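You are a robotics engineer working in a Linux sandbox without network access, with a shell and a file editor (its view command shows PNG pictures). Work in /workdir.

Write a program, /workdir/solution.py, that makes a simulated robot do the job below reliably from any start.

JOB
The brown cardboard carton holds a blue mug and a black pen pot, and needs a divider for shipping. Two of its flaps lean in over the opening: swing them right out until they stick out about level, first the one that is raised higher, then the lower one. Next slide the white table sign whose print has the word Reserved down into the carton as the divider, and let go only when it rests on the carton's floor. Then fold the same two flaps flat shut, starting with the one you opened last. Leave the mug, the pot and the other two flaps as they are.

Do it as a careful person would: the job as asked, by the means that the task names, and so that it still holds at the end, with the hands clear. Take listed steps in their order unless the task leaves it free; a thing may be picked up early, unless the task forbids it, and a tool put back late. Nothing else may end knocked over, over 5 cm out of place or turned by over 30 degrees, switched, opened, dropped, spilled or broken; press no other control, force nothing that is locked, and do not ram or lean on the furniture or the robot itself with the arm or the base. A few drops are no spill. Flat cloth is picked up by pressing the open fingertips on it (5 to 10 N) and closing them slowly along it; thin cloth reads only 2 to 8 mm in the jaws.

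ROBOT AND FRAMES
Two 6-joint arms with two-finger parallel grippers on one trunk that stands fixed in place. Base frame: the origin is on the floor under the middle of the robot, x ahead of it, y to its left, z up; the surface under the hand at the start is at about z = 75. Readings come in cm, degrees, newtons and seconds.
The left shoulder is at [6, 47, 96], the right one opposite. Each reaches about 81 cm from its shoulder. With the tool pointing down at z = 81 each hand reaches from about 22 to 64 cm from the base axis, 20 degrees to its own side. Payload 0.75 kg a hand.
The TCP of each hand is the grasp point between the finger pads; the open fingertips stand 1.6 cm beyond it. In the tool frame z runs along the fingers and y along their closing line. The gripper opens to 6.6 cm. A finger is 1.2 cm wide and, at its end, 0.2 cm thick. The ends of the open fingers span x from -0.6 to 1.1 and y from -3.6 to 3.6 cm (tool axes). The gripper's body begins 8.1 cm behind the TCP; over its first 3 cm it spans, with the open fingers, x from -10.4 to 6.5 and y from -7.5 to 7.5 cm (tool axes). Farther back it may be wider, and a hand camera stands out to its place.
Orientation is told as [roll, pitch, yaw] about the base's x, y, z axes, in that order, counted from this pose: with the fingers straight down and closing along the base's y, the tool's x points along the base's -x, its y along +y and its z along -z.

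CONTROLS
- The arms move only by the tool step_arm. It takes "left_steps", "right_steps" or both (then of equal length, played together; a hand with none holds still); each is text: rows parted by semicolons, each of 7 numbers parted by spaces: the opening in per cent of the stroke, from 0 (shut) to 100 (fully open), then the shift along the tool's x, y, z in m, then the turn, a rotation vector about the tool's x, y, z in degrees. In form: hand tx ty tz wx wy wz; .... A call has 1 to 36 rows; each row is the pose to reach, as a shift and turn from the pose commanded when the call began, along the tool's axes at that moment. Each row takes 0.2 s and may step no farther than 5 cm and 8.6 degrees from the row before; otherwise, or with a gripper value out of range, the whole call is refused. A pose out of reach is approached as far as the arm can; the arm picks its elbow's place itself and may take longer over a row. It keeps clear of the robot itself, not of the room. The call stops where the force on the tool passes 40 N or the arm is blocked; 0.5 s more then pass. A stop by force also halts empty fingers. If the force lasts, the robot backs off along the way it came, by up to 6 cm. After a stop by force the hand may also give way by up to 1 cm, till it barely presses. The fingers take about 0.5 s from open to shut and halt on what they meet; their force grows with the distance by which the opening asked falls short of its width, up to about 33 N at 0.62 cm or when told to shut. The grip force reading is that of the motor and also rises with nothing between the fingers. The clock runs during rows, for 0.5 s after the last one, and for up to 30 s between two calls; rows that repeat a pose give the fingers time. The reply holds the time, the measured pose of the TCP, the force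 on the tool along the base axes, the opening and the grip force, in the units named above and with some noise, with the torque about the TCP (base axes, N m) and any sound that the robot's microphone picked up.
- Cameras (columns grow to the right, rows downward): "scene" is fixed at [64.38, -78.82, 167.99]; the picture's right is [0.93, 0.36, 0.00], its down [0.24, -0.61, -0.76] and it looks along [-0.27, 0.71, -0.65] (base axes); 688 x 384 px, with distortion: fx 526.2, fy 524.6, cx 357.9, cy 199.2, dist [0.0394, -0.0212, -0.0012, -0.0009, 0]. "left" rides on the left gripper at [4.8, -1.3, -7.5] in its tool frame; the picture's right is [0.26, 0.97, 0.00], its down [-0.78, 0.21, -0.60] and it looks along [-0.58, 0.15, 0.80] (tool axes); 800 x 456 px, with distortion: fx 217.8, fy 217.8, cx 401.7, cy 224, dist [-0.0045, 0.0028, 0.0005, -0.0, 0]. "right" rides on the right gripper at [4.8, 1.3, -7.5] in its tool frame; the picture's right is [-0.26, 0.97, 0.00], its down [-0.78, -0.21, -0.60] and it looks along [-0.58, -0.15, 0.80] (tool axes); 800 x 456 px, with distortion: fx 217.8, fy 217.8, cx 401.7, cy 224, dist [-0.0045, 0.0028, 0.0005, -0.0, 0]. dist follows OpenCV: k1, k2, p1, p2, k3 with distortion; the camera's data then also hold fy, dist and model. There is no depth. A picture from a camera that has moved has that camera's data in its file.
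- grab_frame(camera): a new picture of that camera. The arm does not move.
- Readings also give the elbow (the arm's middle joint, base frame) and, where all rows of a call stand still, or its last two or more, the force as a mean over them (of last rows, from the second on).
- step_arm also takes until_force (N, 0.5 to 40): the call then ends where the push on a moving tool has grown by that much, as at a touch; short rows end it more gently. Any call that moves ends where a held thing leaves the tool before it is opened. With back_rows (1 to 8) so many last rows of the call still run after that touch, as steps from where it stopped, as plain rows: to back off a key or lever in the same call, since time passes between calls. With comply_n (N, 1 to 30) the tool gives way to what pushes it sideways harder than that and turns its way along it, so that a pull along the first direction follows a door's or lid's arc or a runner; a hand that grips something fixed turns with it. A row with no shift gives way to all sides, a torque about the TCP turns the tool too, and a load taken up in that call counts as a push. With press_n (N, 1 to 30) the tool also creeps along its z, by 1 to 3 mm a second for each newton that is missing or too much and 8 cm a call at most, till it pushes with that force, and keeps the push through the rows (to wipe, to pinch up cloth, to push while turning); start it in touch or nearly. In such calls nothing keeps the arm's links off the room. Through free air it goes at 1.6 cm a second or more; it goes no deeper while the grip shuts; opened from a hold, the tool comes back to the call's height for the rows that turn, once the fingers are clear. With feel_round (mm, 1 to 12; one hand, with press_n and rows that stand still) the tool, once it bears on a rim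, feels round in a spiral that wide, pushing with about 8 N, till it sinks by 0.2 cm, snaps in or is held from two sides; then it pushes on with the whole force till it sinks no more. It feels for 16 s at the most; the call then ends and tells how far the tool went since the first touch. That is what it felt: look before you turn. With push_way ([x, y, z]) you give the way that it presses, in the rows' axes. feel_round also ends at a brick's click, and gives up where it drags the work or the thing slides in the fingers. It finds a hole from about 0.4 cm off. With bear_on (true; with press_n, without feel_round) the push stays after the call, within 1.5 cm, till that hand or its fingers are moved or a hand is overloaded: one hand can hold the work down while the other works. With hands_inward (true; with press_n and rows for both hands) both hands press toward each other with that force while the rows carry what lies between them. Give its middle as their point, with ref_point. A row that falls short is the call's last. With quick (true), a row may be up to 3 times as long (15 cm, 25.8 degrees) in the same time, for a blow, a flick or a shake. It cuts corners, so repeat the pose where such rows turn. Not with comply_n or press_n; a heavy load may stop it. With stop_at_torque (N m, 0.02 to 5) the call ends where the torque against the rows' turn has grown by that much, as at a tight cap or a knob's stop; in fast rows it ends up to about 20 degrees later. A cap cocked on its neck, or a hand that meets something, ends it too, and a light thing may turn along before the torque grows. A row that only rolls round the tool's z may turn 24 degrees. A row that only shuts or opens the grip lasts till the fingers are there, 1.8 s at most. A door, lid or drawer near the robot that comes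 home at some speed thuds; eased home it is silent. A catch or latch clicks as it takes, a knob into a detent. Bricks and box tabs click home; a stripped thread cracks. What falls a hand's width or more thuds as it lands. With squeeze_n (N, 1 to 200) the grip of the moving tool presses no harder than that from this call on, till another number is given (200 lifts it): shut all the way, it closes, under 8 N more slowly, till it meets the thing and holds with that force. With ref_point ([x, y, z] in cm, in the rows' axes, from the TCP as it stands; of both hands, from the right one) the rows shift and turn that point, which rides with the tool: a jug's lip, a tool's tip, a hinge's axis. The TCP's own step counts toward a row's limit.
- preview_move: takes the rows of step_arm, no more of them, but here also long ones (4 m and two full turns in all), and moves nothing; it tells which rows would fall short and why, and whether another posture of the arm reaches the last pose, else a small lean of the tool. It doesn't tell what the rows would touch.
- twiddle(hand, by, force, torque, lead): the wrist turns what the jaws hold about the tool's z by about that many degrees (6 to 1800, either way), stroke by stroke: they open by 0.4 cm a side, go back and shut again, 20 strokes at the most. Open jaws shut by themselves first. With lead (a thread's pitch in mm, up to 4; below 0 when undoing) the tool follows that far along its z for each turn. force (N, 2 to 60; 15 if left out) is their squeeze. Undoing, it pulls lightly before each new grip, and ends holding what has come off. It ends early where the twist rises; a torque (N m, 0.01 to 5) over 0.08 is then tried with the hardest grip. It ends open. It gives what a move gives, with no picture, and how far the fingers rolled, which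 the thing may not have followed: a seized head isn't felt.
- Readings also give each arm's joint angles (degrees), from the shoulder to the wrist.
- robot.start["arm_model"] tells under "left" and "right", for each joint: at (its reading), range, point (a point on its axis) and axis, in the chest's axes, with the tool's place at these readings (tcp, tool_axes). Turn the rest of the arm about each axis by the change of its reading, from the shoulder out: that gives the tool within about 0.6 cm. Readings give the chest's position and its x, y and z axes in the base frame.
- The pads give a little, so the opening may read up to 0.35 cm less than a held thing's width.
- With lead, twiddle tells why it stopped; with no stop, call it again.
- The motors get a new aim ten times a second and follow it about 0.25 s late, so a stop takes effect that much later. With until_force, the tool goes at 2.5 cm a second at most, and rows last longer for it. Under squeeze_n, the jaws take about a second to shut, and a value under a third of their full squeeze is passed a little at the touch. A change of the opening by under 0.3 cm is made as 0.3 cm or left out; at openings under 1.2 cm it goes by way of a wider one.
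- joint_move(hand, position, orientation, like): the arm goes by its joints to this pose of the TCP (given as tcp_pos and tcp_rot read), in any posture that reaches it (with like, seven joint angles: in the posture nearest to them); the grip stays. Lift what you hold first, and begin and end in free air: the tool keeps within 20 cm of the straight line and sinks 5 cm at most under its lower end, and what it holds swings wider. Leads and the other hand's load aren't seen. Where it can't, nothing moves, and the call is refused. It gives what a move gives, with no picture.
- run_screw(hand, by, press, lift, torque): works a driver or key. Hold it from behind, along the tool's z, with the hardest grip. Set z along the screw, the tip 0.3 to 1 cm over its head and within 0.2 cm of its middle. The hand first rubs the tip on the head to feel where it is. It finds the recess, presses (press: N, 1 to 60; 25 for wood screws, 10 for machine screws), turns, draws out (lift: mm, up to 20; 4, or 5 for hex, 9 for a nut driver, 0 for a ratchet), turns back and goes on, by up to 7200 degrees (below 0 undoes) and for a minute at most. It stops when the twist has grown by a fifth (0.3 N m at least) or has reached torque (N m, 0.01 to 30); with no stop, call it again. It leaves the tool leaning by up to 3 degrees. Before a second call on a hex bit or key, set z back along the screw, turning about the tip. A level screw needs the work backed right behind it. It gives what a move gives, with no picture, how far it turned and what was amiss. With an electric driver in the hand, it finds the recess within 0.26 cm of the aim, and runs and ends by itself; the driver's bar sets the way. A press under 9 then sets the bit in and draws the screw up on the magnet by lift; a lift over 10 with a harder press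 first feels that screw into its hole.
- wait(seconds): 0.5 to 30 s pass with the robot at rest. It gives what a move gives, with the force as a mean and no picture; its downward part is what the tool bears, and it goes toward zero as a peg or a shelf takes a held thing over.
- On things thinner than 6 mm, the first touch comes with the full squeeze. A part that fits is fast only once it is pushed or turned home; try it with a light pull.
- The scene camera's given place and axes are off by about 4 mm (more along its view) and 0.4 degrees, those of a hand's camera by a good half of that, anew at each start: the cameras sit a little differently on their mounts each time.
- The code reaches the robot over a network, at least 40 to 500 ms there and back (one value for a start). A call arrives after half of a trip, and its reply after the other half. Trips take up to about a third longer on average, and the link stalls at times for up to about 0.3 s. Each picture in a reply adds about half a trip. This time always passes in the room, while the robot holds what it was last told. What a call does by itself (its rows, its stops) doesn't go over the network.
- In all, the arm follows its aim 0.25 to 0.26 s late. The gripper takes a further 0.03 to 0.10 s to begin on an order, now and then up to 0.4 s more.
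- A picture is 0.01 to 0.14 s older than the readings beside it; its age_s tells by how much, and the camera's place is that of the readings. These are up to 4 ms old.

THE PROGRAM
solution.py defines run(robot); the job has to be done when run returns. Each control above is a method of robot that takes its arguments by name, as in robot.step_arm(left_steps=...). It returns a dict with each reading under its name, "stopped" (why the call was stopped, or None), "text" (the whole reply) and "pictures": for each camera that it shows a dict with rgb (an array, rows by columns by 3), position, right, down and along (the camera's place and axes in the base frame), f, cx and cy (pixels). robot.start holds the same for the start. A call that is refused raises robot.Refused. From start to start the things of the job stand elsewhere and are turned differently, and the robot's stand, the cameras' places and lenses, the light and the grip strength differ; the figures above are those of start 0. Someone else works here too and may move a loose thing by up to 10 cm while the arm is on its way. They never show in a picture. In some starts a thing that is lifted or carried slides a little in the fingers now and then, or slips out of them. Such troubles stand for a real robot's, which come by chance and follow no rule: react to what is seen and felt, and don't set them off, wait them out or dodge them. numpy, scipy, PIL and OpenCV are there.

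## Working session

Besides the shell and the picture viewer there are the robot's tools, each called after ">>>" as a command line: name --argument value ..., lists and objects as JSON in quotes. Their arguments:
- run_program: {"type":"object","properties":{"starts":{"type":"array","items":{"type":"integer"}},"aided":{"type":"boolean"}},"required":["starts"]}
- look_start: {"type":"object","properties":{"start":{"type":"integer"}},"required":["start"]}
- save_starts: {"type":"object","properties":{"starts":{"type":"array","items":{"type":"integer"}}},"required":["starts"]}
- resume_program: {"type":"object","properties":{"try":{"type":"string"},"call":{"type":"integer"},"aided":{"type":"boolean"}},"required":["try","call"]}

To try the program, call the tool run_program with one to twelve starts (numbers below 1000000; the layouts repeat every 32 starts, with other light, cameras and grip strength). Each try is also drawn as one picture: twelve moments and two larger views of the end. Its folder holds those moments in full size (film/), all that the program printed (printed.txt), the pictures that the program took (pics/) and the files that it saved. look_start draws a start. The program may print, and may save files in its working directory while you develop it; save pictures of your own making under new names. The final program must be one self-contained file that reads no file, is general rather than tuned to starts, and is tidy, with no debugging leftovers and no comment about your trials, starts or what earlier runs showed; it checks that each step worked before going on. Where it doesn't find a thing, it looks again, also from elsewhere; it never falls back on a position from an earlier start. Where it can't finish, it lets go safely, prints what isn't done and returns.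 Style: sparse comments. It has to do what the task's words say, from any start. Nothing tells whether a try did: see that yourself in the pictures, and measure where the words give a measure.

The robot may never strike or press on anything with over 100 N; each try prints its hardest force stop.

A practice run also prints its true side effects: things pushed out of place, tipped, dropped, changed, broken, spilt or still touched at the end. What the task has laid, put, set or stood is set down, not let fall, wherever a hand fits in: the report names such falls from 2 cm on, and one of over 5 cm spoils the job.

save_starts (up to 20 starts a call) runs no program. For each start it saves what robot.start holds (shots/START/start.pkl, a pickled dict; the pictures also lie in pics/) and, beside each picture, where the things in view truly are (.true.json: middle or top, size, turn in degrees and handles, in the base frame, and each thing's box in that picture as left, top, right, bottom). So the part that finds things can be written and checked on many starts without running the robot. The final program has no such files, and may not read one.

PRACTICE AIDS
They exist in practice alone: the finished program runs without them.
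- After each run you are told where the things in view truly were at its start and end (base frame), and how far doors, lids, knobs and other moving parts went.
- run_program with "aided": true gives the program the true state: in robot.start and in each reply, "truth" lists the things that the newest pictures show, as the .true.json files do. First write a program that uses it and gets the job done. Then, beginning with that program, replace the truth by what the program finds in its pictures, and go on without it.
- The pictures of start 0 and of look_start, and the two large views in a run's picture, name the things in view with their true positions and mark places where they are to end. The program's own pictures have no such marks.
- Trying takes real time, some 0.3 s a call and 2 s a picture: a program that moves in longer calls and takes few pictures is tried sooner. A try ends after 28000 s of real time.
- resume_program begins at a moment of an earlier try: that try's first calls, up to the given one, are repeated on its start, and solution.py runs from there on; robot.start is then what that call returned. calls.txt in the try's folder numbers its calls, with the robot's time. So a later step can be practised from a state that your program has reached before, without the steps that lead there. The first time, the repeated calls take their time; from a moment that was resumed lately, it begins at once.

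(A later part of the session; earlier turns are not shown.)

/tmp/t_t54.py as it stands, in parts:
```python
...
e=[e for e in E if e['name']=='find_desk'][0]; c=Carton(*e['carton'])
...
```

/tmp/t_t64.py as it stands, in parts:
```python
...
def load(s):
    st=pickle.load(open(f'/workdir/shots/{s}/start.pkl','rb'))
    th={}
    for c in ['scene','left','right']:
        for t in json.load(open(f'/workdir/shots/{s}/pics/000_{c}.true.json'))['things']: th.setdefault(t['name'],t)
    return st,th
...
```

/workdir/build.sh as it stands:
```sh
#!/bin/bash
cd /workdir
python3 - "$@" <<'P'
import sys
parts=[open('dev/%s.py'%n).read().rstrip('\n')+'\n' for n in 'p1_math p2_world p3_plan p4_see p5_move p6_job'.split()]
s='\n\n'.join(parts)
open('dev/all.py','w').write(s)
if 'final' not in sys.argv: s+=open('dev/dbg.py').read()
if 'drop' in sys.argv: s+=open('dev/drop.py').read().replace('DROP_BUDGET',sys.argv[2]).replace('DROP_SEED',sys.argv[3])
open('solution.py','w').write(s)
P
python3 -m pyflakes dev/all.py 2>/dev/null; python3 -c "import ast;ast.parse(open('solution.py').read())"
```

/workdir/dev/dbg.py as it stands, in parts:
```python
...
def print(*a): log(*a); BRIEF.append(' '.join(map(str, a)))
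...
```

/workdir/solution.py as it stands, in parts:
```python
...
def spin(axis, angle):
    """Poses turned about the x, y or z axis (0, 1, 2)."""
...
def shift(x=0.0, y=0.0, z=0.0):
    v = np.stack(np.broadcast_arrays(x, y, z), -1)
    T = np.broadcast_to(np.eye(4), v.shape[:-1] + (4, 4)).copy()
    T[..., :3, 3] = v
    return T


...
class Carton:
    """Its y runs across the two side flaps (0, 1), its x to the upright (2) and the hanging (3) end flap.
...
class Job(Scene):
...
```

>>> run_program --starts '[243,247,227,253,254,249]'

```text
start 243: the program ran to its end; ended at 503 s after 171 calls; force stops 0; side effects: none; picture: runs/034_start243/film.png
truly, at the start (base frame, cm): carton near flap middle [64.8, -17.2, 94.0], turned to -35.1 degrees (shut -90.0, open 104.0); carton far flap middle [54.0, -1.8, 91.9], turned to -60.2 degrees (shut -90.0, open 72.0); table sign middle [43.7, 23.8, 80.4], turned 109.0 degrees; rubber stamp middle [38.0, -82.0, 78.9], turned -90.0 degrees; place card middle [30.0, -73.3, 75.1], turned -92.0 degrees; place card middle [30.0, -56.3, 75.1], turned -85.0 degrees; ink pad middle [31.4, -97.0, 75.6], turned -90.0 degrees; ink pad lid middle [38.9, -97.0, 75.5], turned to 178.0 degrees (shut 0.0, open 178.0); carton room flap middle [43.1, -19.8, 85.0], turned to 128.2 degrees (shut -90.0, open 128.0); microfibre cloth middle [56.8, -64.8, 75.3], its own corners [[69.6, -76.2, 75.3], [68.4, -52.9, 75.4], [44.8, -53.9, 75.3], [45.9, -77.2, 75.3]], 100% lying open
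truly, at the end (base frame, cm): carton near flap middle [63.0, -14.6, 88.5], turned to -90.0 degrees (shut -90.0, open 104.0); carton far flap middle [54.6, -2.1, 88.5], turned to -90.0 degrees (shut -90.0, open 72.0); table sign middle [60.0, -10.1, 80.8], turned 128.0 degrees; place card middle [30.0, -56.3, 75.1], turned -85.0 degrees
truly, parts that move: carton near flap turns from -90 (shut) to 104 (open) degrees: -35.1 at the start, -90 to 105.6 on the way, -90 at the end; carton far flap turns from -90 (shut) to 72 (open) degrees: -60.2 at the start, -90 to 100.3 on the way, -90 at the end; ink pad lid turns from 0 (shut) to 178 (open) degrees: 178 at the start, 178 to 178 on the way, 178 at the end; carton room flap turns from -90 (shut) to 128 (open) degrees: 128.2 at the start, 128.2 to 130 on the way, 130 at the end; carton wall flap turns from -90 (shut) to 3 (open) degrees: 3 at the start, 3 to 3.4 on the way, 3.2 at the end

start 247: the program ran to its end; ended at 396 s after 137 calls; force stops 0; side effects: none; picture: runs/034_start247/film.png
truly, at the start (base frame, cm): carton near flap middle [52.9, -10.8, 94.0], turned to -35.1 degrees (shut -90.0, open 104.0); carton far flap middle [52.9, 8.0, 91.9], turned to -60.2 degrees (shut -90.0, open 72.0); table sign middle [43.4, 32.7, 80.4], turned 152.0 degrees; ink pad middle [41.4, -77.0, 75.6], turned -90.0 degrees; rubber stamp middle [48.0, -62.0, 78.9], turned -90.0 degrees; carton room flap middle [33.7, -0.5, 85.0], turned to 128.2 degrees (shut -90.0, open 128.0); ink pad lid middle [48.9, -77.0, 75.5], turned to 178.0 degrees (shut 0.0, open 178.0); place card middle [40.0, -56.5, 75.1], turned -92.0 degrees; blue pen cap middle [35.1, -93.1, 75.6], turned -110.0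 degrees; mug middle [43.4, 1.4, 80.1], turned 90.0 degrees; pen middle [40.5, -95.1, 75.5], turned -110.0 degrees; black marker pen cap middle [43.7, -100.9, 76.0], turned 100.0 degrees; open carton middle [52.9, -0.4, 82.0], turned 0.0 degrees; carton wall flap middle [67.5, -0.3, 96.6], turned to 3.0 degrees (shut -90.0, open 3.0); place card middle [40.0, -39.5, 75.1], turned -85.0 degrees; marker pen middle [49.0, -100.0, 75.9], turned 100.0 degrees
truly, at the end (base frame, cm): carton near flap middle [52.9, -7.9, 88.5], turned to -90.0 degrees (shut -90.0, open 104.0); carton far flap middle [52.9, 7.1, 88.5], turned to -90.0 degrees (shut -90.0, open 72.0); table sign middle [52.1, -1.2, 80.8], turned 95.0 degrees
truly, parts that move: carton near flap turns from -90 (shut) to 104 (open) degrees: -35.1 at the start, -90 to 96.2 on the way, -90 at the end; carton far flap turns from -90 (shut) to 72 (open) degrees: -60.2 at the start, -90 to 97.1 on the way, -90 at the end; carton room flap turns from -90 (shut) to 128 (open) degrees: 128.2 at the start, 128.2 to 128.9 on the way, 128.9 at the end; ink pad lid turns from 0 (shut) to 178 (open) degrees: 178 at the start, 178 to 178 on the way, 178 at the end; carton wall flap turns from -90 (shut) to 3 (open) degrees: 3 at the start, 3 to 3.1 on the way, 3.1 at the end; back leaf of the table 9 card turns from 0 (shut) to 180 (open) degrees: -0 at the start, -0 to -0 on the way, -0 at the end

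start 227: the program ran to its end; ended at 426 s after 150 calls; force stops 0; side effects: none; picture: runs/034_start227/film.png
truly, at the start (base frame, cm): carton near flap middle [37.7, 0.7, 94.0], turned to -35.1 degrees (shut -90.0, open 104.0); carton far flap middle [41.5, -17.7, 91.9], turned to -60.2 degrees (shut -90.0, open 72.0); table sign middle [46.9, 37.9, 80.4], turned -124.0 degrees; carton top [39.8, -9.5, 75.4], turned -168.0 degrees; carton wall flap middle [25.6, -12.4, 96.6], turned to 3.0 degrees (shut -90.0, open 3.0); pen pot middle [30.5, -11.4, 80.3], turned -168.0 degrees; open carton middle [39.8, -9.5, 82.0], turned -168.0 degrees; mug middle [49.5, -9.3, 80.1], turned -78.0 degrees; carton room flap middle [58.6, -5.6, 85.0], turned to 128.2 degrees (shut -90.0, open 128.0)
truly, at the end (base frame, cm): carton near flap middle [38.3, -2.2, 88.5], turned to -90.0 degrees (shut -90.0, open 104.0); carton far flap middle [41.3, -16.9, 88.5], turned to -90.0 degrees (shut -90.0, open 72.0); table sign middle [39.8, -9.3, 80.8], turned 104.0 degrees; carton wall flap middle [25.6, -12.5, 96.6], turned to 3.1 degrees (shut -90.0, open 3.0); place card middle [35.0, -47.2, 75.1], turned -85.0 degrees
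truly, parts that move: carton near flap turns from -90 (shut) to 104 (open) degrees: -35.1 at the start, -90 to 99.7 on the way, -90 at the end; carton far flap turns from -90 (shut) to 72 (open) degrees: -60.2 at the start, -90 to 96.6 on the way, -90 at the end; carton wall flap turns from -90 (shut) to 3 (open) degrees: 3 at the start, 3 to 3.1 on the way, 3.1 at the end; carton room flap turns from -90 (shut) to 128 (open) degrees: 128.2 at the start, 128.2 to 128.9 on the way, 128.9 at the end; right cable flap turns from 0 (shut) to 100 (open) degrees: -0 at the start, -0 to -0 on the way, -0 at the end
Setback: the sign does not show under the hand.

start 253: the program ran to its end; ended at 447 s after 166 calls; force stops 0; side effects: none; picture: runs/034_start253/film.png
truly, at the start (base frame, cm): carton near flap middle [45.1, 0.1, 94.0], turned to -35.1 degrees (shut -90.0, open 104.0); carton far flap middle [48.9, -18.3, 91.9], turned to -60.2 degrees (shut -90.0, open 72.0); table sign middle [55.6, 29.0, 80.4], turned -96.0 degrees; carton wall flap middle [33.0, -13.1, 96.6], turned to 3.0 degrees (shut -90.0, open 3.0); pen pot middle [37.9, -12.1, 80.3], turned -168.0 degrees; open carton middle [47.2, -10.1, 82.0], turned -168.0 degrees; mug middle [56.9, -9.9, 80.1], turned -78.0 degrees
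truly, at the end (base frame, cm): carton near flap middle [45.7, -2.8, 88.5], turned to -90.0 degrees (shut -90.0, open 104.0); carton far flap middle [48.8, -17.4, 88.5], turned to -90.0 degrees (shut -90.0, open 72.0); table sign middle [46.8, -9.6, 80.8], turned -78.0 degrees; place card middle [30.0, -43.6, 75.1], turned -85.0 degrees; carton wall flap middle [33.0, -13.1, 96.6], turned to 3.1 degrees (shut -90.0, open 3.0); place card middle [30.0, -60.6, 75.1], turned -92.0 degrees
truly, parts that move: carton near flap turns from -90 (shut) to 104 (open) degrees: -35.1 at the start, -90 to 99.1 on the way, -90 at the end; carton far flap turns from -90 (shut) to 72 (open) degrees: -60.2 at the start, -90 to 98.4 on the way, -90 at the end; carton wall flap turns from -90 (shut) to 3 (open) degrees: 3 at the start, 3 to 3.1 on the way, 3.1 at the end; back leaf of the table 9 card turns from 0 (shut) to 180 (open) degrees: -0 at the start, -0 to -0 on the way, -0 at the end; carton room flap turns from -90 (shut) to 128 (open) degrees: 128.2 at the start, 128.2 to 128.9 on the way, 128.9 at the end; right cable flap turns from 0 (shut) to 100 (open) degrees: -0 at the start, -0 to -0 on the way, -0 at the end; back leaf of the table 8 card turns from 0 (shut) to 180 (open) degrees: -0 at the start, -0 to -0 on the way, -0 at the end

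start 254: the program ran to its end; ended at 609 s after 220 calls; force stops 0; side effects: none; picture: runs/034_start254/film.png
truly, at the start (base frame, cm): carton near flap middle [34.6, -27.0, 94.0], turned to -35.1 degrees (shut -90.0, open 104.0); carton far flap middle [53.2, -29.6, 91.9], turned to -60.2 degrees (shut -90.0, open 72.0); table sign middle [49.6, 14.4, 80.4], turned 31.0 degrees; carton top [44.9, -28.4, 75.4], turned -98.0 degrees; carton wall flap middle [42.9, -42.8, 96.6], turned to 3.0 degrees (shut -90.0, open 3.0); pen pot middle [43.6, -37.8, 80.3], turned -98.0 degrees; open carton middle [44.9, -28.4, 82.0], turned -98.0 degrees; place card middle [30.0, -57.5, 75.1], turned -85.0 degrees; mug middle [48.0, -19.2, 80.1], turned -8.0 degrees
truly, at the end (base frame, cm): carton near flap middle [35.4, -27.1, 88.5], turned to -90.0 degrees (shut -90.0, open 104.0); carton far flap middle [50.2, -29.4, 88.5], turned to -90.0 degrees (shut -90.0, open 72.0); table sign middle [44.2, -28.3, 80.8], turned 170.0 degrees; carton wall flap middle [40.4, -42.6, 96.6], turned to 3.1 degrees (shut -90.0, open 3.0); place card middle [30.0, -57.5, 75.1], turned -85.0 degrees; pen pot middle [41.5, -37.7, 80.3], turned -98.0 degrees
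truly, parts that move: carton near flap turns from -90 (shut) to 104 (open) degrees: -35.1 at the start, -90 to 96.5 on the way, -90 at the end; carton far flap turns from -90 (shut) to 72 (open) degrees: -60.2 at the start, -90 to 98.3 on the way, -90 at the end; carton wall flap turns from -90 (shut) to 3 (open) degrees: 3 at the start, 3 to 3.1 on the way, 3.1 at the end; carton room flap turns from -90 (shut) to 128 (open) degrees: 128.2 at the start, 128.2 to 128.9 on the way, 128.9 at the end

start 249: the program ran to its end; ended at 451 s after 153 calls; force stops 0; side effects: none; picture: runs/034_start249/film.png
truly, at the start (base frame, cm): carton near flap middle [34.3, -1.7, 94.0], turned to -35.1 degrees (shut -90.0, open 104.0); carton far flap middle [52.9, 0.6, 91.9], turned to -60.2 degrees (shut -90.0, open 72.0); table sign middle [43.2, 38.0, 80.4], turned 79.0 degrees; carton wall flap middle [46.4, -14.8, 96.6], turned to 3.0 degrees (shut -90.0, open 3.0); carton room flap middle [42.3, 18.7, 85.0], turned to 128.2 degrees (shut -90.0, open 128.0); mug middle [45.2, 9.3, 80.1], turned 7.0 degrees; pen pot middle [45.8, -9.8, 80.3], turned -83.0 degrees; open carton middle [44.6, -0.4, 82.0], turned -83.0 degrees; place card middle [35.0, -41.4, 75.1], turned -85.0 degrees
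truly, at the end (base frame, cm): carton near flap middle [36.6, -1.4, 88.5], turned to -90.0 degrees (shut -90.0, open 104.0); carton far flap middle [51.5, 0.4, 88.5], turned to -90.0 degrees (shut -90.0, open 72.0); table sign middle [43.3, -1.2, 80.8], turned -174.0 degrees; place card middle [35.0, -58.4, 75.1], turned -92.0 degrees; place card middle [35.0, -41.4, 75.1], turned -85.0 degrees; rubber stamp middle [43.0, -57.0, 78.9], turned -90.0 degrees
truly, parts that move: carton near flap turns from -90 (shut) to 104 (open) degrees: -35.1 at the start, -90 to 96 on the way, -90 at the end; carton far flap turns from -90 (shut) to 72 (open) degrees: -60.2 at the start, -90 to 97.8 on the way, -90 at the end; carton wall flap turns from -90 (shut) to 3 (open) degrees: 3 at the start, 3 to 3.1 on the way, 3.1 at the end; carton room flap turns from -90 (shut) to 128 (open) degrees: 128.2 at the start, 128.2 to 129 on the way, 129 at the end
```

```bash
cd /workdir; grep -n "edge_aside\|take\|pick\|see_sign\|inspect_sign" runs/033_start123/log.txt | sed -e 's/ C \[[^]]*\]//' | cut -c1-170 | head -20; python3 - <<'E'
import pickle,glob,numpy as np
for d in sorted(glob.glob('/workdir/runs/02[4-9]_*')+glob.glob('/workdir/runs/03[03]*')):
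    try: V,E=pickle.load(open(d+'/log.pkl','rb'))
    except Exception: continue
    k=[e['n'] for e in E if e['name']=='take']
    if not k: continue
    P=np.array([v['truth']['table sign']['centre'] for v in V if v['n']<k[0]-2 and 'table sign' in v['truth']])
    if len(P) and np.ptp(P,axis=0).max()>0.8: print(d,np.ptp(P,axis=0))
E
```

```text
19:  39  123s inspect_sign(1,)  dC [ 0.1 -0.3 -0.1] true [-35.1, -60.2, 3.0, 128.2] [15s 334MB]
59:  86  263s inspect_sign(0,)  dC [ 0.1 -0.3  0.1] true [99.3, 97.1, 3.0, 128.6] [11s 334MB]
60:  86  263s see_sign()  dC [ 0.1 -0.3  0.1] true [99.3, 97.1, 3.0, 128.6] dS [ 0.2 -0.6 -0. ] yaw -0 tilt 0/0 [11s 334MB]
61:        edge_aside 0.50 0.09
62:  91  284s take() raised dC [ 0.1 -0.3  0.1] true [99.3, 97.1, 3.0, 128.6] dS [ 0.2 -0.6 -0. ] yaw -0 tilt 0/0 [10s 334MB]
63:  91  284s pick() raised dC [ 0.1 -0.3  0.1] true [99.3, 97.1, 3.0, 128.6] dS [ 0.2 -0.6 -0. ] yaw -0 tilt 0/0 [15s 334MB]
73: 101  309s inspect_sign(0,)  dC [ 0.1 -0.2 -0.1] true [99.3, 97.1, 3.0, 128.6] [9s 334MB]
74: 101  309s see_sign()  dC [ 0.1 -0.2 -0.1] true [99.3, 97.1, 3.0, 128.6] dS [-0.2 -0.5 -0. ] yaw -0 tilt 0/0 [9s 334MB]
75:        edge_aside -0.60 0.33
76: 109  330s take()  dC [ 0.1 -0.2 -0.1] true [99.3, 97.1, 3.0, 128.6] dS [-0.3  0.  -0.1] yaw -0 tilt 0/0 [11s 334MB]
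77: 112  334s pick()  dC [ 0.1 -0.2 -0.1] true [99.3, 97.1, 3.0, 128.6] dS [-0.2 -0.4 -0.2] yaw -1 tilt 1/0 [18s 334MB]
86:        edge_aside -2.90 0.12
87: 124  369s take()  dC [ 0.1 -0.2 -0.1] true [99.3, 97.1, 3.0, 128.6] dS [0.2 0.  0.6] yaw 0 tilt 11/11 [18s 334MB]
97:        edge_aside 0.80 0.40
```

>>> run_program --starts '[232,237,241,248,251,226]'

```text
start 232: the program ran to its end; ended at 603 s after 231 calls; force stops 0; side effects: none; picture: runs/035_start232/film.png
truly, at the start (base frame, cm): carton near flap middle [42.5, -17.6, 94.0], turned to -35.1 degrees (shut -90.0, open 104.0); carton far flap middle [55.7, -30.9, 91.9], turned to -60.2 degrees (shut -90.0, open 72.0); table sign middle [47.8, 9.8, 80.4], turned -37.0 degrees; carton top [49.8, -25.0, 75.4], turned -135.0 degrees; carton wall flap middle [39.5, -35.3, 96.6], turned to 3.0 degrees (shut -90.0, open 3.0); pen pot middle [43.1, -31.7, 80.3], turned -135.0 degrees; open carton middle [49.8, -25.0, 82.0], turned -135.0 degrees; carton room flap middle [63.4, -11.5, 85.0], turned to 128.2 degrees (shut -90.0, open 128.0); mug middle [57.8, -19.6, 80.1], turned -45.0 degrees
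truly, at the end (base frame, cm): carton near flap middle [43.2, -19.9, 88.5], turned to -90.0 degrees (shut -90.0, open 104.0); carton far flap middle [53.9, -30.3, 88.5], turned to -90.0 degrees (shut -90.0, open 72.0); table sign middle [47.6, -24.4, 80.8], turned 136.0 degrees; carton wall flap middle [38.4, -35.5, 96.6], turned to 3.0 degrees (shut -90.0, open 3.0)
truly, parts that move: carton near flap turns from -90 (shut) to 104 (open) degrees: -35.1 at the start, -90 to 98.8 on the way, -90 at the end; carton far flap turns from -90 (shut) to 72 (open) degrees: -60.2 at the start, -90 to 98.2 on the way, -90 at the end; carton wall flap turns from -90 (shut) to 3 (open) degrees: 3 at the start, 3 to 3.1 on the way, 3 at the end; carton room flap turns from -90 (shut) to 128 (open) degrees: 128.2 at the start, 128.2 to 129.4 on the way, 129.4 at the end; right cable flap turns from 0 (shut) to 100 (open) degrees: -0 at the start, -0 to -0 on the way, -0 at the end

start 237: the program ran to its end; ended at 691 s after 241 calls; force stops 0; side effects: none; picture: runs/035_start237/film.png
truly, at the start (base frame, cm): carton near flap middle [59.5, -21.1, 94.0], turned to -35.1 degrees (shut -90.0, open 104.0); carton far flap middle [41.6, -15.3, 91.9], turned to -60.2 degrees (shut -90.0, open 72.0); table sign middle [39.9, 30.5, 80.4], turned -17.0 degrees; carton wall flap middle [54.1, -4.1, 96.6], turned to 3.0 degrees (shut -90.0, open 3.0); carton room flap middle [43.6, -36.1, 85.0], turned to 128.2 degrees (shut -90.0, open 128.0); mug middle [44.9, -26.4, 80.1], turned 162.0 degrees; open carton middle [49.6, -17.9, 82.0], turned 72.0 degrees
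truly, at the end (base frame, cm): carton near flap middle [56.2, -19.3, 88.5], turned to -90.0 degrees (shut -90.0, open 104.0); carton far flap middle [42.2, -13.9, 88.5], turned to -90.0 degrees (shut -90.0, open 72.0); table sign middle [48.5, -16.3, 80.8], turned -20.0 degrees; carton room flap middle [42.4, -34.4, 84.9], turned to 130.0 degrees (shut -90.0, open 128.0); place card middle [25.0, -51.2, 75.1], turned -85.0 degrees
truly, parts that move: carton near flap turns from -90 (shut) to 104 (open) degrees: -35.1 at the start, -90 to 100.5 on the way, -90 at the end; carton far flap turns from -90 (shut) to 72 (open) degrees: -60.2 at the start, -90 to 97.7 on the way, -90 at the end; carton wall flap turns from -90 (shut) to 3 (open) degrees: 3 at the start, 3 to 3.2 on the way, 3.2 at the end; carton room flap turns from -90 (shut) to 128 (open) degrees: 128.2 at the start, 128.2 to 130 on the way, 130 at the end; back leaf of the table 9 card turns from 0 (shut) to 180 (open) degrees: -0 at the start, -0 to -0 on the way, -0 at the end; right cable flap turns from 0 (shut) to 100 (open) degrees: -0 at the start, -0 to -0 on the way, -0 at the end

start 241: the program ran to its end; ended at 740 s after 263 calls; force stops 0; side effects: none; picture: runs/035_start241/film.png
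truly, at the start (base frame, cm): carton near flap middle [61.7, -34.5, 94.0], turned to -35.1 degrees (shut -90.0, open 104.0); carton far flap middle [43.1, -32.1, 91.9], turned to -60.2 degrees (shut -90.0, open 72.0); table sign middle [43.4, 11.4, 80.4], turned -150.0 degrees; carton wall flap middle [53.3, -18.8, 96.6], turned to 3.0 degrees (shut -90.0, open 3.0); carton room flap middle [48.9, -52.2, 85.0], turned to 128.2 degrees (shut -90.0, open 128.0); mug middle [48.4, -42.4, 80.1], turned 173.0 degrees; open carton middle [51.4, -33.2, 82.0], turned 83.0 degrees
truly, at the end (base frame, cm): carton near flap middle [58.7, -35.0, 88.5], turned to -90.0 degrees (shut -90.0, open 104.0); carton far flap middle [44.0, -32.4, 88.5], turned to -90.0 degrees (shut -90.0, open 72.0); table sign middle [49.1, -33.3, 80.8], turned -8.0 degrees; place card middle [30.0, -65.9, 75.1], turned -85.0 degrees; carton room flap middle [48.1, -52.5, 84.9], turned to 129.7 degrees (shut -90.0, open 128.0)
truly, parts that move: carton near flap turns from -90 (shut) to 104 (open) degrees: -35.1 at the start, -90 to 100.9 on the way, -90 at the end; carton far flap turns from -90 (shut) to 72 (open) degrees: -60.2 at the start, -90 to 97.2 on the way, -90 at the end; carton wall flap turns from -90 (shut) to 3 (open) degrees: 3 at the start, 3 to 3.1 on the way, 3.1 at the end; carton room flap turns from -90 (shut) to 128 (open) degrees: 128.2 at the start, 128.2 to 129.7 on the way, 129.7 at the end; back leaf of the table 9 card turns from 0 (shut) to 180 (open) degrees: -0 at the start, -0 to -0 on the way, -0 at the end; back leaf of the table 8 card turns from 0 (shut) to 180 (open) degrees: -0 at the start, -0 to -0 on the way, -0 at the end
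Setback: the sign does not show under the hand.

start 248: the program ran to its end; ended at 866 s after 290 calls; force stops 0; side effects: none; picture: runs/035_start248/film.png
truly, at the start (base frame, cm): carton near flap middle [59.2, -38.5, 94.0], turned to -35.1 degrees (shut -90.0, open 104.0); carton far flap middle [40.4, -38.4, 91.9], turned to -60.2 degrees (shut -90.0, open 72.0); table sign middle [35.4, 14.7, 80.4], turned 179.0 degrees; carton wall flap middle [48.9, -23.9, 96.6], turned to 3.0 degrees (shut -90.0, open 3.0); pen pot middle [48.9, -29.0, 80.3], turned 90.0 degrees; open carton middle [48.8, -38.5, 82.0], turned 90.0 degrees
truly, at the end (base frame, cm): carton near flap middle [55.2, -38.2, 88.5], turned to -90.0 degrees (shut -90.0, open 104.0); carton far flap middle [40.2, -37.6, 88.5], turned to -90.0 degrees (shut -90.0, open 72.0); table sign middle [47.2, -36.7, 80.8], turned -1.0 degrees; place card middle [25.0, -69.4, 75.1], turned -85.0 degrees; carton room flap middle [47.0, -57.0, 84.8], turned to 130.3 degrees (shut -90.0, open 128.0)
truly, parts that move: carton near flap turns from -90 (shut) to 104 (open) degrees: -35.1 at the start, -90 to 102.6 on the way, -90 at the end; carton far flap turns from -90 (shut) to 72 (open) degrees: -60.2 at the start, -90 to 97.9 on the way, -90 at the end; carton wall flap turns from -90 (shut) to 3 (open) degrees: 3 at the start, 3 to 3.2 on the way, 3.2 at the end; carton room flap turns from -90 (shut) to 128 (open) degrees: 128.2 at the start, 128.2 to 130.3 on the way, 130.3 at the end; left cable flap turns from 0 (shut) to 100 (open) degrees: -0 at the start, -0 to -0 on the way, -0 at the end; ink pad lid turns from 0 (shut) to 178 (open) degrees: 178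 at the start, 178 to 178 on the way, 178 at the end; back leaf of the table 9 card turns from 0 (shut) to 180 (open) degrees: -0 at the start, -0 to -0 on the way, -0 at the end

start 251: the program ran to its end; ended at 495 s after 186 calls; force stops 0; side effects: none; picture: runs/035_start251/film.png
truly, at the start (base frame, cm): carton near flap middle [64.0, -24.6, 94.0], turned to -35.1 degrees (shut -90.0, open 104.0); carton far flap middle [53.2, -9.2, 91.9], turned to -60.2 degrees (shut -90.0, open 72.0); table sign middle [54.4, 27.5, 80.4], turned 7.0 degrees; carton room flap middle [42.3, -27.1, 85.0], turned to 128.2 degrees (shut -90.0, open 128.0); mug middle [49.2, -20.1, 80.1], turned 125.0 degrees; open carton middle [58.0, -16.1, 82.0], turned 35.0 degrees; carton wall flap middle [69.9, -7.7, 96.6], turned to 3.0 degrees (shut -90.0, open 3.0); place card middle [30.4, -54.0, 75.1], turned -85.0 degrees; back leaf of the table 9 card middle [30.4, -54.0, 75.0], turned to -0.0 degrees (shut 0.0, open 180.0)
truly, at the end (base frame, cm): carton near flap middle [62.8, -22.4, 88.5], turned to -90.0 degrees (shut -90.0, open 104.0); carton far flap middle [54.3, -10.1, 88.5], turned to -90.0 degrees (shut -90.0, open 72.0); table sign middle [58.8, -16.1, 80.8], turned -59.0 degrees; place card middle [30.4, -54.0, 75.1], turned -85.0 degrees; carton room flap middle [42.8, -27.1, 84.9], turned to 129.1 degrees (shut -90.0, open 128.0)
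truly, parts that move: carton near flap turns from -90 (shut) to 104 (open) degrees: -35.1 at the start, -90 to 99.3 on the way, -90 at the end; carton far flap turns from -90 (shut) to 72 (open) degrees: -60.2 at the start, -90 to 93.8 on the way, -90 at the end; carton room flap turns from -90 (shut) to 128 (open) degrees: 128.2 at the start, 128.2 to 129.1 on the way, 129.1 at the end; carton wall flap turns from -90 (shut) to 3 (open) degrees: 3 at the start, 3 to 3.1 on the way, 3 at the end; back leaf of the table 9 card turns from 0 (shut) to 180 (open) degrees: -0 at the start, -0 to -0 on the way, -0 at the end; right cable flap turns from 0 (shut) to 100 (open) degrees: -0 at the start, -0 to -0 on the way, -0 at the end; back leaf of the table 8 card turns from 0 (shut) to 180 (open) degrees: -0 at the start, -0 to -0 on the way, -0 at the end

start 226: the program ran to its end; ended at 535 s after 202 calls; force stops 0; side effects: none; picture: runs/035_start226/film.png
truly, at the start (base frame, cm): carton near flap middle [48.5, -4.6, 94.0], turned to -35.1 degrees (shut -90.0, open 104.0); carton far flap middle [60.4, 10.0, 91.9], turned to -60.2 degrees (shut -90.0, open 72.0); table sign middle [48.7, 41.9, 80.4], turned 158.0 degrees; carton room flap middle [40.2, 15.6, 85.0], turned to 128.2 degrees (shut -90.0, open 128.0); rubber stamp middle [38.0, -72.0, 78.9], turned -90.0 degrees; place card middle [34.2, -56.0, 75.1], turned -92.0 degrees; ink pad middle [31.4, -87.0, 75.6], turned -90.0 degrees; ink pad lid middle [38.9, -87.0, 75.5], turned to 178.0 degrees (shut 0.0, open 178.0); mug middle [48.9, 10.9, 80.1], turned 51.0 degrees; microfibre cloth middle [56.8, -54.8, 75.3], its own corners [[69.6, -66.2, 75.3], [68.4,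 -42.9, 75.4], [44.8, -43.9, 75.3], [45.9, -67.2, 75.3]], 100% lying open; place card middle [34.2, -39.0, 75.1], turned -85.0 degrees; open carton middle [55.1, 3.5, 82.0], turned -39.0 degrees
truly, at the end (base frame, cm): carton near flap middle [50.7, -2.4, 88.5], turned to -90.0 degrees (shut -90.0, open 104.0); carton far flap middle [59.8, 9.5, 88.5], turned to -90.0 degrees (shut -90.0, open 72.0); table sign middle [55.1, 3.9, 80.8], turned 52.0 degrees; place card middle [34.2, -56.0, 75.1], turned -92.0 degrees; place card middle [34.2, -39.0, 75.1], turned -85.0 degrees
truly, parts that move: carton near flap turns from -90 (shut) to 104 (open) degrees: -35.1 at the start, -90 to 97.7 on the way, -90 at the end; carton far flap turns from -90 (shut) to 72 (open) degrees: -60.2 at the start, -90 to 95.8 on the way, -90 at the end; carton room flap turns from -90 (shut) to 128 (open) degrees: 128.2 at the start, 128.2 to 129.2 on the way, 129.2 at the end; ink pad lid turns from 0 (shut) to 178 (open) degrees: 178 at the start, 178 to 178 on the way, 178 at the end; carton wall flap turns from -90 (shut) to 3 (open) degrees: 3 at the start, 2.9 to 3.1 on the way, 2.9 at the end; left latch of the clear box turns from 0 (shut) to 158 (open) degrees: 158 at the start, 158 to 158 on the way, 158 at the end; back leaf of the table 8 card turns from 0 (shut) to 180 (open) degrees: -0 at the start, -0 to -0 on the way, -0 at the end
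Setback: the sign does not show under the hand.
```

```bash
cd /workdir; grep -l "does not show under" runs/02[4-8]_*/printed.txt runs/030*/printed.txt | wc -l; ./build.sh; cat >> solution.py <<'E'

STALE = {}
def stale_kind(job):
    return int(abs(job.robot.start['pictures']['scene']['position'][0]) * 100) % 3
_stroke, _unmoved, _pick = Job.stroke, Job.unmoved, Job.pick
def stroke(job, i, goal):
    if 'c' not in STALE:
        STALE['c'] = STALE['skip'] = 1
        rng = np.random.default_rng(int(job.robot.t * 10)); a = rng.uniform(0, 6.28)
        d = np.r_[7 * np.cos(a), 7 * np.sin(a), rng.uniform(-12, 12)]
        job.carton = Carton(*job.carton.state[:3] + d, *job.carton.angles); job.home = job.home + d
        print('STALE carton', d)
    return _stroke(job, i, goal)
def unmoved(job, hand=None):
    return True if STALE.pop('skip', 0) else _unmoved(job, hand)
def pick(job, onward):
    if 's' not in STALE and np.ndim(onward):
        STALE['s'] = 1
        rng = np.random.default_rng(int(job.robot.t * 10))
        d = (rng.choice([-6, 6]), 0.8, 2) if job.sign[1, 3] > 30 else (rng.uniform(-4, 4), rng.choice([-7, 7]), 12)
        job.sign = job.sign @ shift(*d[:2]) @ spin(2, d[2]); print('STALE sign', d)
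    return _pick(job, onward)
Job.stroke, Job.unmoved, Job.pick = stroke, unmoved, pick
E
```

```text
3
```

>>> run_program --starts '[99,121,125,106]' --aided true

```text
start 99: the program ran to its end; ended at 870 s after 290 calls; force stops 0; side effects: card was pushed out of place; carton was pushed out of place; card was pushed out of place; duster was pushed out of place; picture: runs/036_start99/film.png
truly, at the start (base frame, cm): carton near flap middle [37.7, 0.7, 94.0], turned to -35.1 degrees (shut -90.0, open 104.0); carton far flap middle [41.5, -17.7, 91.9], turned to -60.2 degrees (shut -90.0, open 72.0); table sign middle [46.9, 37.9, 80.4], turned -124.0 degrees; carton top [39.8, -9.5, 75.4], turned -168.0 degrees; carton wall flap middle [25.6, -12.5, 96.6], turned to 3.0 degrees (shut -90.0, open 3.0); pen pot middle [30.5, -11.4, 80.3], turned -168.0 degrees; open carton middle [39.8, -9.5, 82.0], turned -168.0 degrees; mug middle [49.5, -9.3, 80.1], turned -78.0 degrees; carton room flap middle [58.6, -5.6, 85.0], turned to 128.2 degrees (shut -90.0, open 128.0)
truly, at the end (base frame, cm): carton near flap middle [42.3, -58.6, 94.3], turned to -30.8 degrees (shut -90.0, open 104.0); carton far flap middle [36.8, -76.1, 88.5], turned to -90.0 degrees (shut -90.0, open 72.0); table sign middle [39.9, -64.4, 85.4], turned -131.0 degrees; carton wall flap middle [25.1, -64.5, 96.6], turned to 3.6 degrees (shut -90.0, open 3.0); pen pot middle [30.0, -65.7, 80.3], turned 161.0 degrees
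truly, parts that move: carton near flap turns from -90 (shut) to 104 (open) degrees: -35.1 at the start, -35.1 to 100.3 on the way, -30.8 at the end; carton far flap turns from -90 (shut) to 72 (open) degrees: -60.2 at the start, -90 to 96 on the way, -90 at the end; carton wall flap turns from -90 (shut) to 3 (open) degrees: 3 at the start, 3 to 3.6 on the way, 3.6 at the end; carton room flap turns from -90 (shut) to 128 (open) degrees: 128.2 at the start, 128.2 to 131 on the way, 131 at the end; back leaf of the table 9 card turns from 0 (shut) to 180 (open) degrees: -0 at the start, -0 to -0 on the way, -0 at the end
STALE carton [ 6.5  2.5 11. ] | f0>-36 | f0>98 | f1>96 | STALE sign (np.int64(-6), 0.8, 2) | pick | set_down | f1>-90 | f0>-32 | f0>-32 | f0>-30 | f0>-31 | f0>-32 | f0>-33 | Not done (a flap stays at -33 degrees): shutting the flaps, sliding the carton back, leaving the end flaps as they were, keeping the flaps shut. | 290 calls 870 s, 359 MB, cpu 272 s

start 121: the program ran to its end; ended at 541 s after 190 calls; force stops 0; side effects: none; picture: runs/036_start121/film.png
truly, at the start (base frame, cm): carton near flap middle [34.3, -1.7, 94.0], turned to -35.1 degrees (shut -90.0, open 104.0); carton far flap middle [52.9, 0.6, 91.9], turned to -60.2 degrees (shut -90.0, open 72.0); table sign middle [43.2, 38.0, 80.4], turned 79.0 degrees; carton wall flap middle [46.4, -14.8, 96.6], turned to 3.0 degrees (shut -90.0, open 3.0); carton room flap middle [42.3, 18.6, 85.0], turned to 128.2 degrees (shut -90.0, open 128.0); pen pot middle [45.8, -9.8, 80.3], turned -83.0 degrees; open carton middle [44.6, -0.4, 82.0], turned -83.0 degrees; mug middle [45.2, 9.2, 80.1], turned 7.0 degrees
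truly, at the end (base frame, cm): carton near flap middle [35.1, -1.5, 88.5], turned to -90.0 degrees (shut -90.0, open 104.0); carton far flap middle [50.1, -0.1, 88.5], turned to -90.0 degrees (shut -90.0, open 72.0); table sign middle [38.8, -1.2, 80.8], turned 4.0 degrees; place card middle [35.0, -58.4, 75.1], turned -92.0 degrees; place card middle [35.0, -41.4, 75.1], turned -85.0 degrees; rubber stamp middle [43.0, -57.0, 78.9], turned -90.0 degrees
truly, parts that move: carton near flap turns from -90 (shut) to 104 (open) degrees: -35.1 at the start, -90 to 97.7 on the way, -90 at the end; carton far flap turns from -90 (shut) to 72 (open) degrees: -60.2 at the start, -90 to 95.1 on the way, -90 at the end; carton wall flap turns from -90 (shut) to 3 (open) degrees: 3 at the start, 3 to 6.7 on the way, 6.7 at the end; carton room flap turns from -90 (shut) to 128 (open) degrees: 128.2 at the start, 128.2 to 129.1 on the way, 129.1 at the end; back leaf of the table 9 card turns from 0 (shut) to 180 (open) degrees: -0 at the start, -0 to -0 on the way, -0 at the end
STALE carton [-5.  -4.9 11.3] | f0>-37 | slide | f0>47 | slide | f0>97 | f1>96 | STALE sign (np.int64(6), 0.8, 2) | pick | set_down | f1>-90 | f0>-90 | 190 calls 541 s, 334 MB, cpu 181 s

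start 125: the program ran to its end; ended at 570 s after 195 calls; force stops 0; side effects: none; picture: runs/036_start125/film.png
truly, at the start (base frame, cm): carton near flap middle [45.1, 0.1, 94.0], turned to -35.1 degrees (shut -90.0, open 104.0); carton far flap middle [48.9, -18.3, 91.9], turned to -60.2 degrees (shut -90.0, open 72.0); table sign middle [55.6, 29.0, 80.4], turned -96.0 degrees; carton wall flap middle [33.0, -13.1, 96.6], turned to 3.0 degrees (shut -90.0, open 3.0); pen pot middle [37.9, -12.1, 80.3], turned -168.0 degrees; open carton middle [47.2, -10.1, 82.0], turned -168.0 degrees; mug middle [56.9, -9.9, 80.1], turned -78.0 degrees; carton room flap middle [66.0, -6.1, 85.0], turned to 128.2 degrees (shut -90.0, open 128.0); place card middle [30.0, -43.6, 75.1], turned -85.0 degrees; back leaf of the table 9 card middle [30.0, -43.6, 75.0], turned to -0.0 degrees (shut 0.0, open 180.0)
truly, at the end (base frame, cm): carton near flap middle [45.7, -2.8, 88.5], turned to -90.0 degrees (shut -90.0, open 104.0); carton far flap middle [48.8, -17.4, 88.5], turned to -90.0 degrees (shut -90.0, open 72.0); table sign middle [46.9, -9.4, 80.8], turned -79.0 degrees; place card middle [30.0, -43.6, 75.1], turned -85.0 degrees; carton wall flap middle [33.0, -13.1, 96.6], turned to 3.1 degrees (shut -90.0, open 3.0); place card middle [30.0, -60.6, 75.1], turned -92.0 degrees
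truly, parts that move: carton near flap turns from -90 (shut) to 104 (open) degrees: -35.1 at the start, -90 to 99.9 on the way, -90 at the end; carton far flap turns from -90 (shut) to 72 (open) degrees: -60.2 at the start, -90 to 99.7 on the way, -90 at the end; carton wall flap turns from -90 (shut) to 3 (open) degrees: 3 at the start, 3 to 3.1 on the way, 3.1 at the end; carton room flap turns from -90 (shut) to 128 (open) degrees: 128.2 at the start, 128.2 to 128.9 on the way, 128.9 at the end; back leaf of the table 9 card turns from 0 (shut) to 180 (open) degrees: -0 at the start, -0 to -0 on the way, -0 at the end; right cable flap turns from 0 (shut) to 100 (open) degrees: -0 at the start, -0 to -0 on the way, -0 at the end
STALE carton [ 3.1  6.3 -1.3] | f0>-36 | f0>99 | f1>98 | STALE sign (-3.8742158154647823, np.int64(-7), 12) | pick | Setback: the sign does not show under the hand. | pick | hand_over | set_down | f1>-89 | f0>-89 | 195 calls 570 s, 332 MB, cpu 166 s

start 106: the program ran to its end; ended at 787 s after 258 calls; force stops 0; side effects: none; picture: runs/036_start106/film.png
truly, at the start (base frame, cm): carton near flap middle [59.4, -3.8, 94.0], turned to -35.1 degrees (shut -90.0, open 104.0); carton far flap middle [50.2, -20.1, 91.9], turned to -60.2 degrees (shut -90.0, open 72.0); table sign middle [29.0, 19.8, 80.4], turned 96.0 degrees; carton wall flap middle [41.6, -5.6, 96.6], turned to 3.0 degrees (shut -90.0, open 3.0); pen pot middle [46.0, -8.1, 80.3], turned 150.0 degrees; open carton middle [54.3, -12.8, 82.0], turned 150.0 degrees; mug middle [61.7, -19.0, 80.1], turned -120.0 degrees
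truly, at the end (base frame, cm): carton near flap middle [57.6, -5.8, 88.5], turned to -90.0 degrees (shut -90.0, open 104.0); carton far flap middle [50.2, -18.9, 88.5], turned to -90.0 degrees (shut -90.0, open 72.0); table sign middle [53.9, -12.3, 80.8], turned 61.0 degrees; place card middle [25.0, -51.0, 75.1], turned -85.0 degrees
truly, parts that move: carton near flap turns from -90 (shut) to 104 (open) degrees: -35.1 at the start, -90 to 102.4 on the way, -90 at the end; carton far flap turns from -90 (shut) to 72 (open) degrees: -60.2 at the start, -90 to 98.7 on the way, -90 at the end; carton wall flap turns from -90 (shut) to 3 (open) degrees: 3 at the start, 3 to 3.1 on the way, 3.1 at the end; carton room flap turns from -90 (shut) to 128 (open) degrees: 128.2 at the start, 128.2 to 129.6 on the way, 129.6 at the end; right cable flap turns from 0 (shut) to 100 (open) degrees: -0 at the start, -0 to -0 on the way, -0 at the end
slide | slide | STALE carton [ 2.9 -6.4 -5.7] | f0>-36 | slide | f0>99 | slide | f1>101 | STALE sign (1.3193482670014482, np.int64(-7), 12) | pick | Setback: the sign does not show under the hand. | pick | hand_over | set_down | f1>-89 | f0>-30 | f0>-90 | slide | slide | 258 calls 786 s, 352 MB, cpu 239 s
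```

View /workdir/runs/036_start99/film.png

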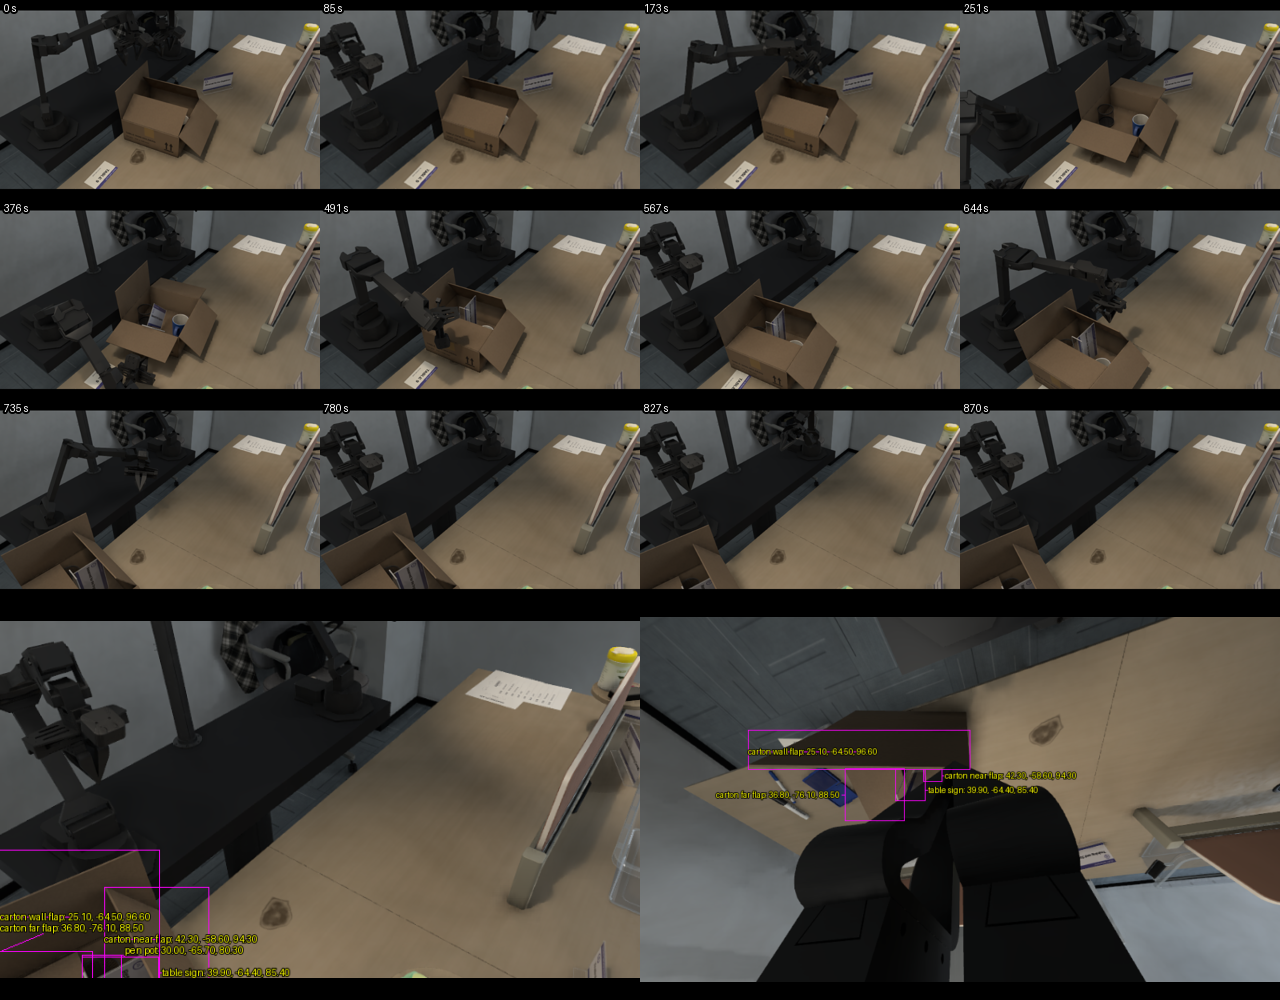

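```bash
cd /workdir; cp final_034.py solution.py; for s in 99 121; do echo == $s; awk '/STALE sign/{f=1} f' runs/036_start$s/log.txt | grep -v "track\|plan_\|room_needed\|^     F\|place_costs\|see_carton" | sed -e 's/ C \[[^]]*\]//' -e 's/ \[[0-9]*s [0-9]*MB\]//' | cut -c1-150 | head -13; done
```

```text
== 99
STALE sign (np.int64(-6), 0.8, 2)
        edge_aside -0.50 0.20
  91  287s take()  dC [ 0.1  0.  -0.3] true [99.7, 95.7, 3.0, 128.5] dS [-3.5 -4.  -0. ] yaw 1 tilt 0/0
  94  290s pick()  dC [ 0.1  0.  -0.3] true [99.7, 95.7, 3.0, 128.5] dS [-3.1 -4.2  0.1] yaw 1 tilt 1/1
        fit_sign [43.4 33.6 77.5 -0.   1.4 58.6] share 0.66 left [0.6 0.4 0.5 1.3 2.5 1.4]
        fit_sign [43.6 33.7 77.7  0.   0.9 58.6] share 0.61 left [0.6 0.4 0.4 1.  1.4 1.1]
        fit_sign [43.4 33.4 77.9  0.3  0.4 58.3] share 0.61 left [0.4 0.4 0.4 0.9 1.1 1. ]
 106  313s see_held()  dC [ 0.1  0.  -0.3] true [99.7, 95.7, 3.0, 128.5] dS [-3.5 -4.4 -0.3] yaw -1 tilt 0/1
        edge_aside 0.30 0.34
 124  352s set_down()  dC [ 0.1  0.  -0.3] true [100.0, 96.0, 3.0, 128.7] dS [-0.9  5.9 -6. ] yaw -1 tilt 0/48
!! 132 step_arm ['heard: thud']
 140  402s stroke(1, -92)  dC [ 0.4 -0.2 -0.5] true [100.3, -90.0, 3.1, 128.9] dS [ 1.1 -3.5 -5. ] yaw 73 tilt 0/90
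 166  490s stroke(0, -92)  dC [ 0.3 -0.1 -0. ] true [-30.8, -90.0, 3.1, 129.1] dS [ 2.4  6.9 -5. ] yaw 53 tilt 0/90
== 121
STALE sign (np.int64(6), 0.8, 2)
        edge_aside -0.50 0.30
 124  362s take()  dC [-0.7  0.   0.1] true [97.2, 94.9, 6.6, 128.6] dS [-0.4  6.1 -0. ] yaw 0 tilt 0/0
 127  365s pick()  dC [-0.7  0.   0.1] true [97.2, 94.9, 6.6, 128.6] dS [0.  6.  0.1] yaw 1 tilt 0/0
        fit_sign [43.3 44.1 77.5  0.5  0.3 81.7] share 0.30 left [0.6 0.4 0.6 1.4 1.4 1.3]
        fit_sign [43.2 44.1 77.6  0.8 -0.  81.8] share 0.31 left [0.5 0.4 0.5 1.3 1.2 1.1]
        fit_sign [43.6 42.3 78.8 -0.1 -4.3 84.7] share 0.62 left [0.4 0.3 0.4 1.  0.8 0.9]
 140  390s see_held()  dC [-0.7  0.   0.1] true [97.2, 94.9, 6.6, 128.6] dS [-0.4  4.1  0.5] yaw 3 tilt 4/0
        edge_aside 0.60 0.43
 156  425s set_down()  dC [0.  0.2 1.1] true [97.4, 95.1, 6.7, 128.8] dS [ 3.2 -0.1 -0.4] yaw 3 tilt 0/0
 173  471s stroke(1, -92)  dC [-0.5 -0.1  0. ] true [97.7, -90.0, 6.7, 129.0] dS [ 3.2 -0.1 -0.4] yaw 3 tilt 0/0
 189  532s stroke(0, -92)  dC [-0.6  0.1 -0.1] true [-90.0, -90.0, 6.7, 129.1] dS [ 3.2 -0.1 -0.4] yaw 3 tilt 0/0
```

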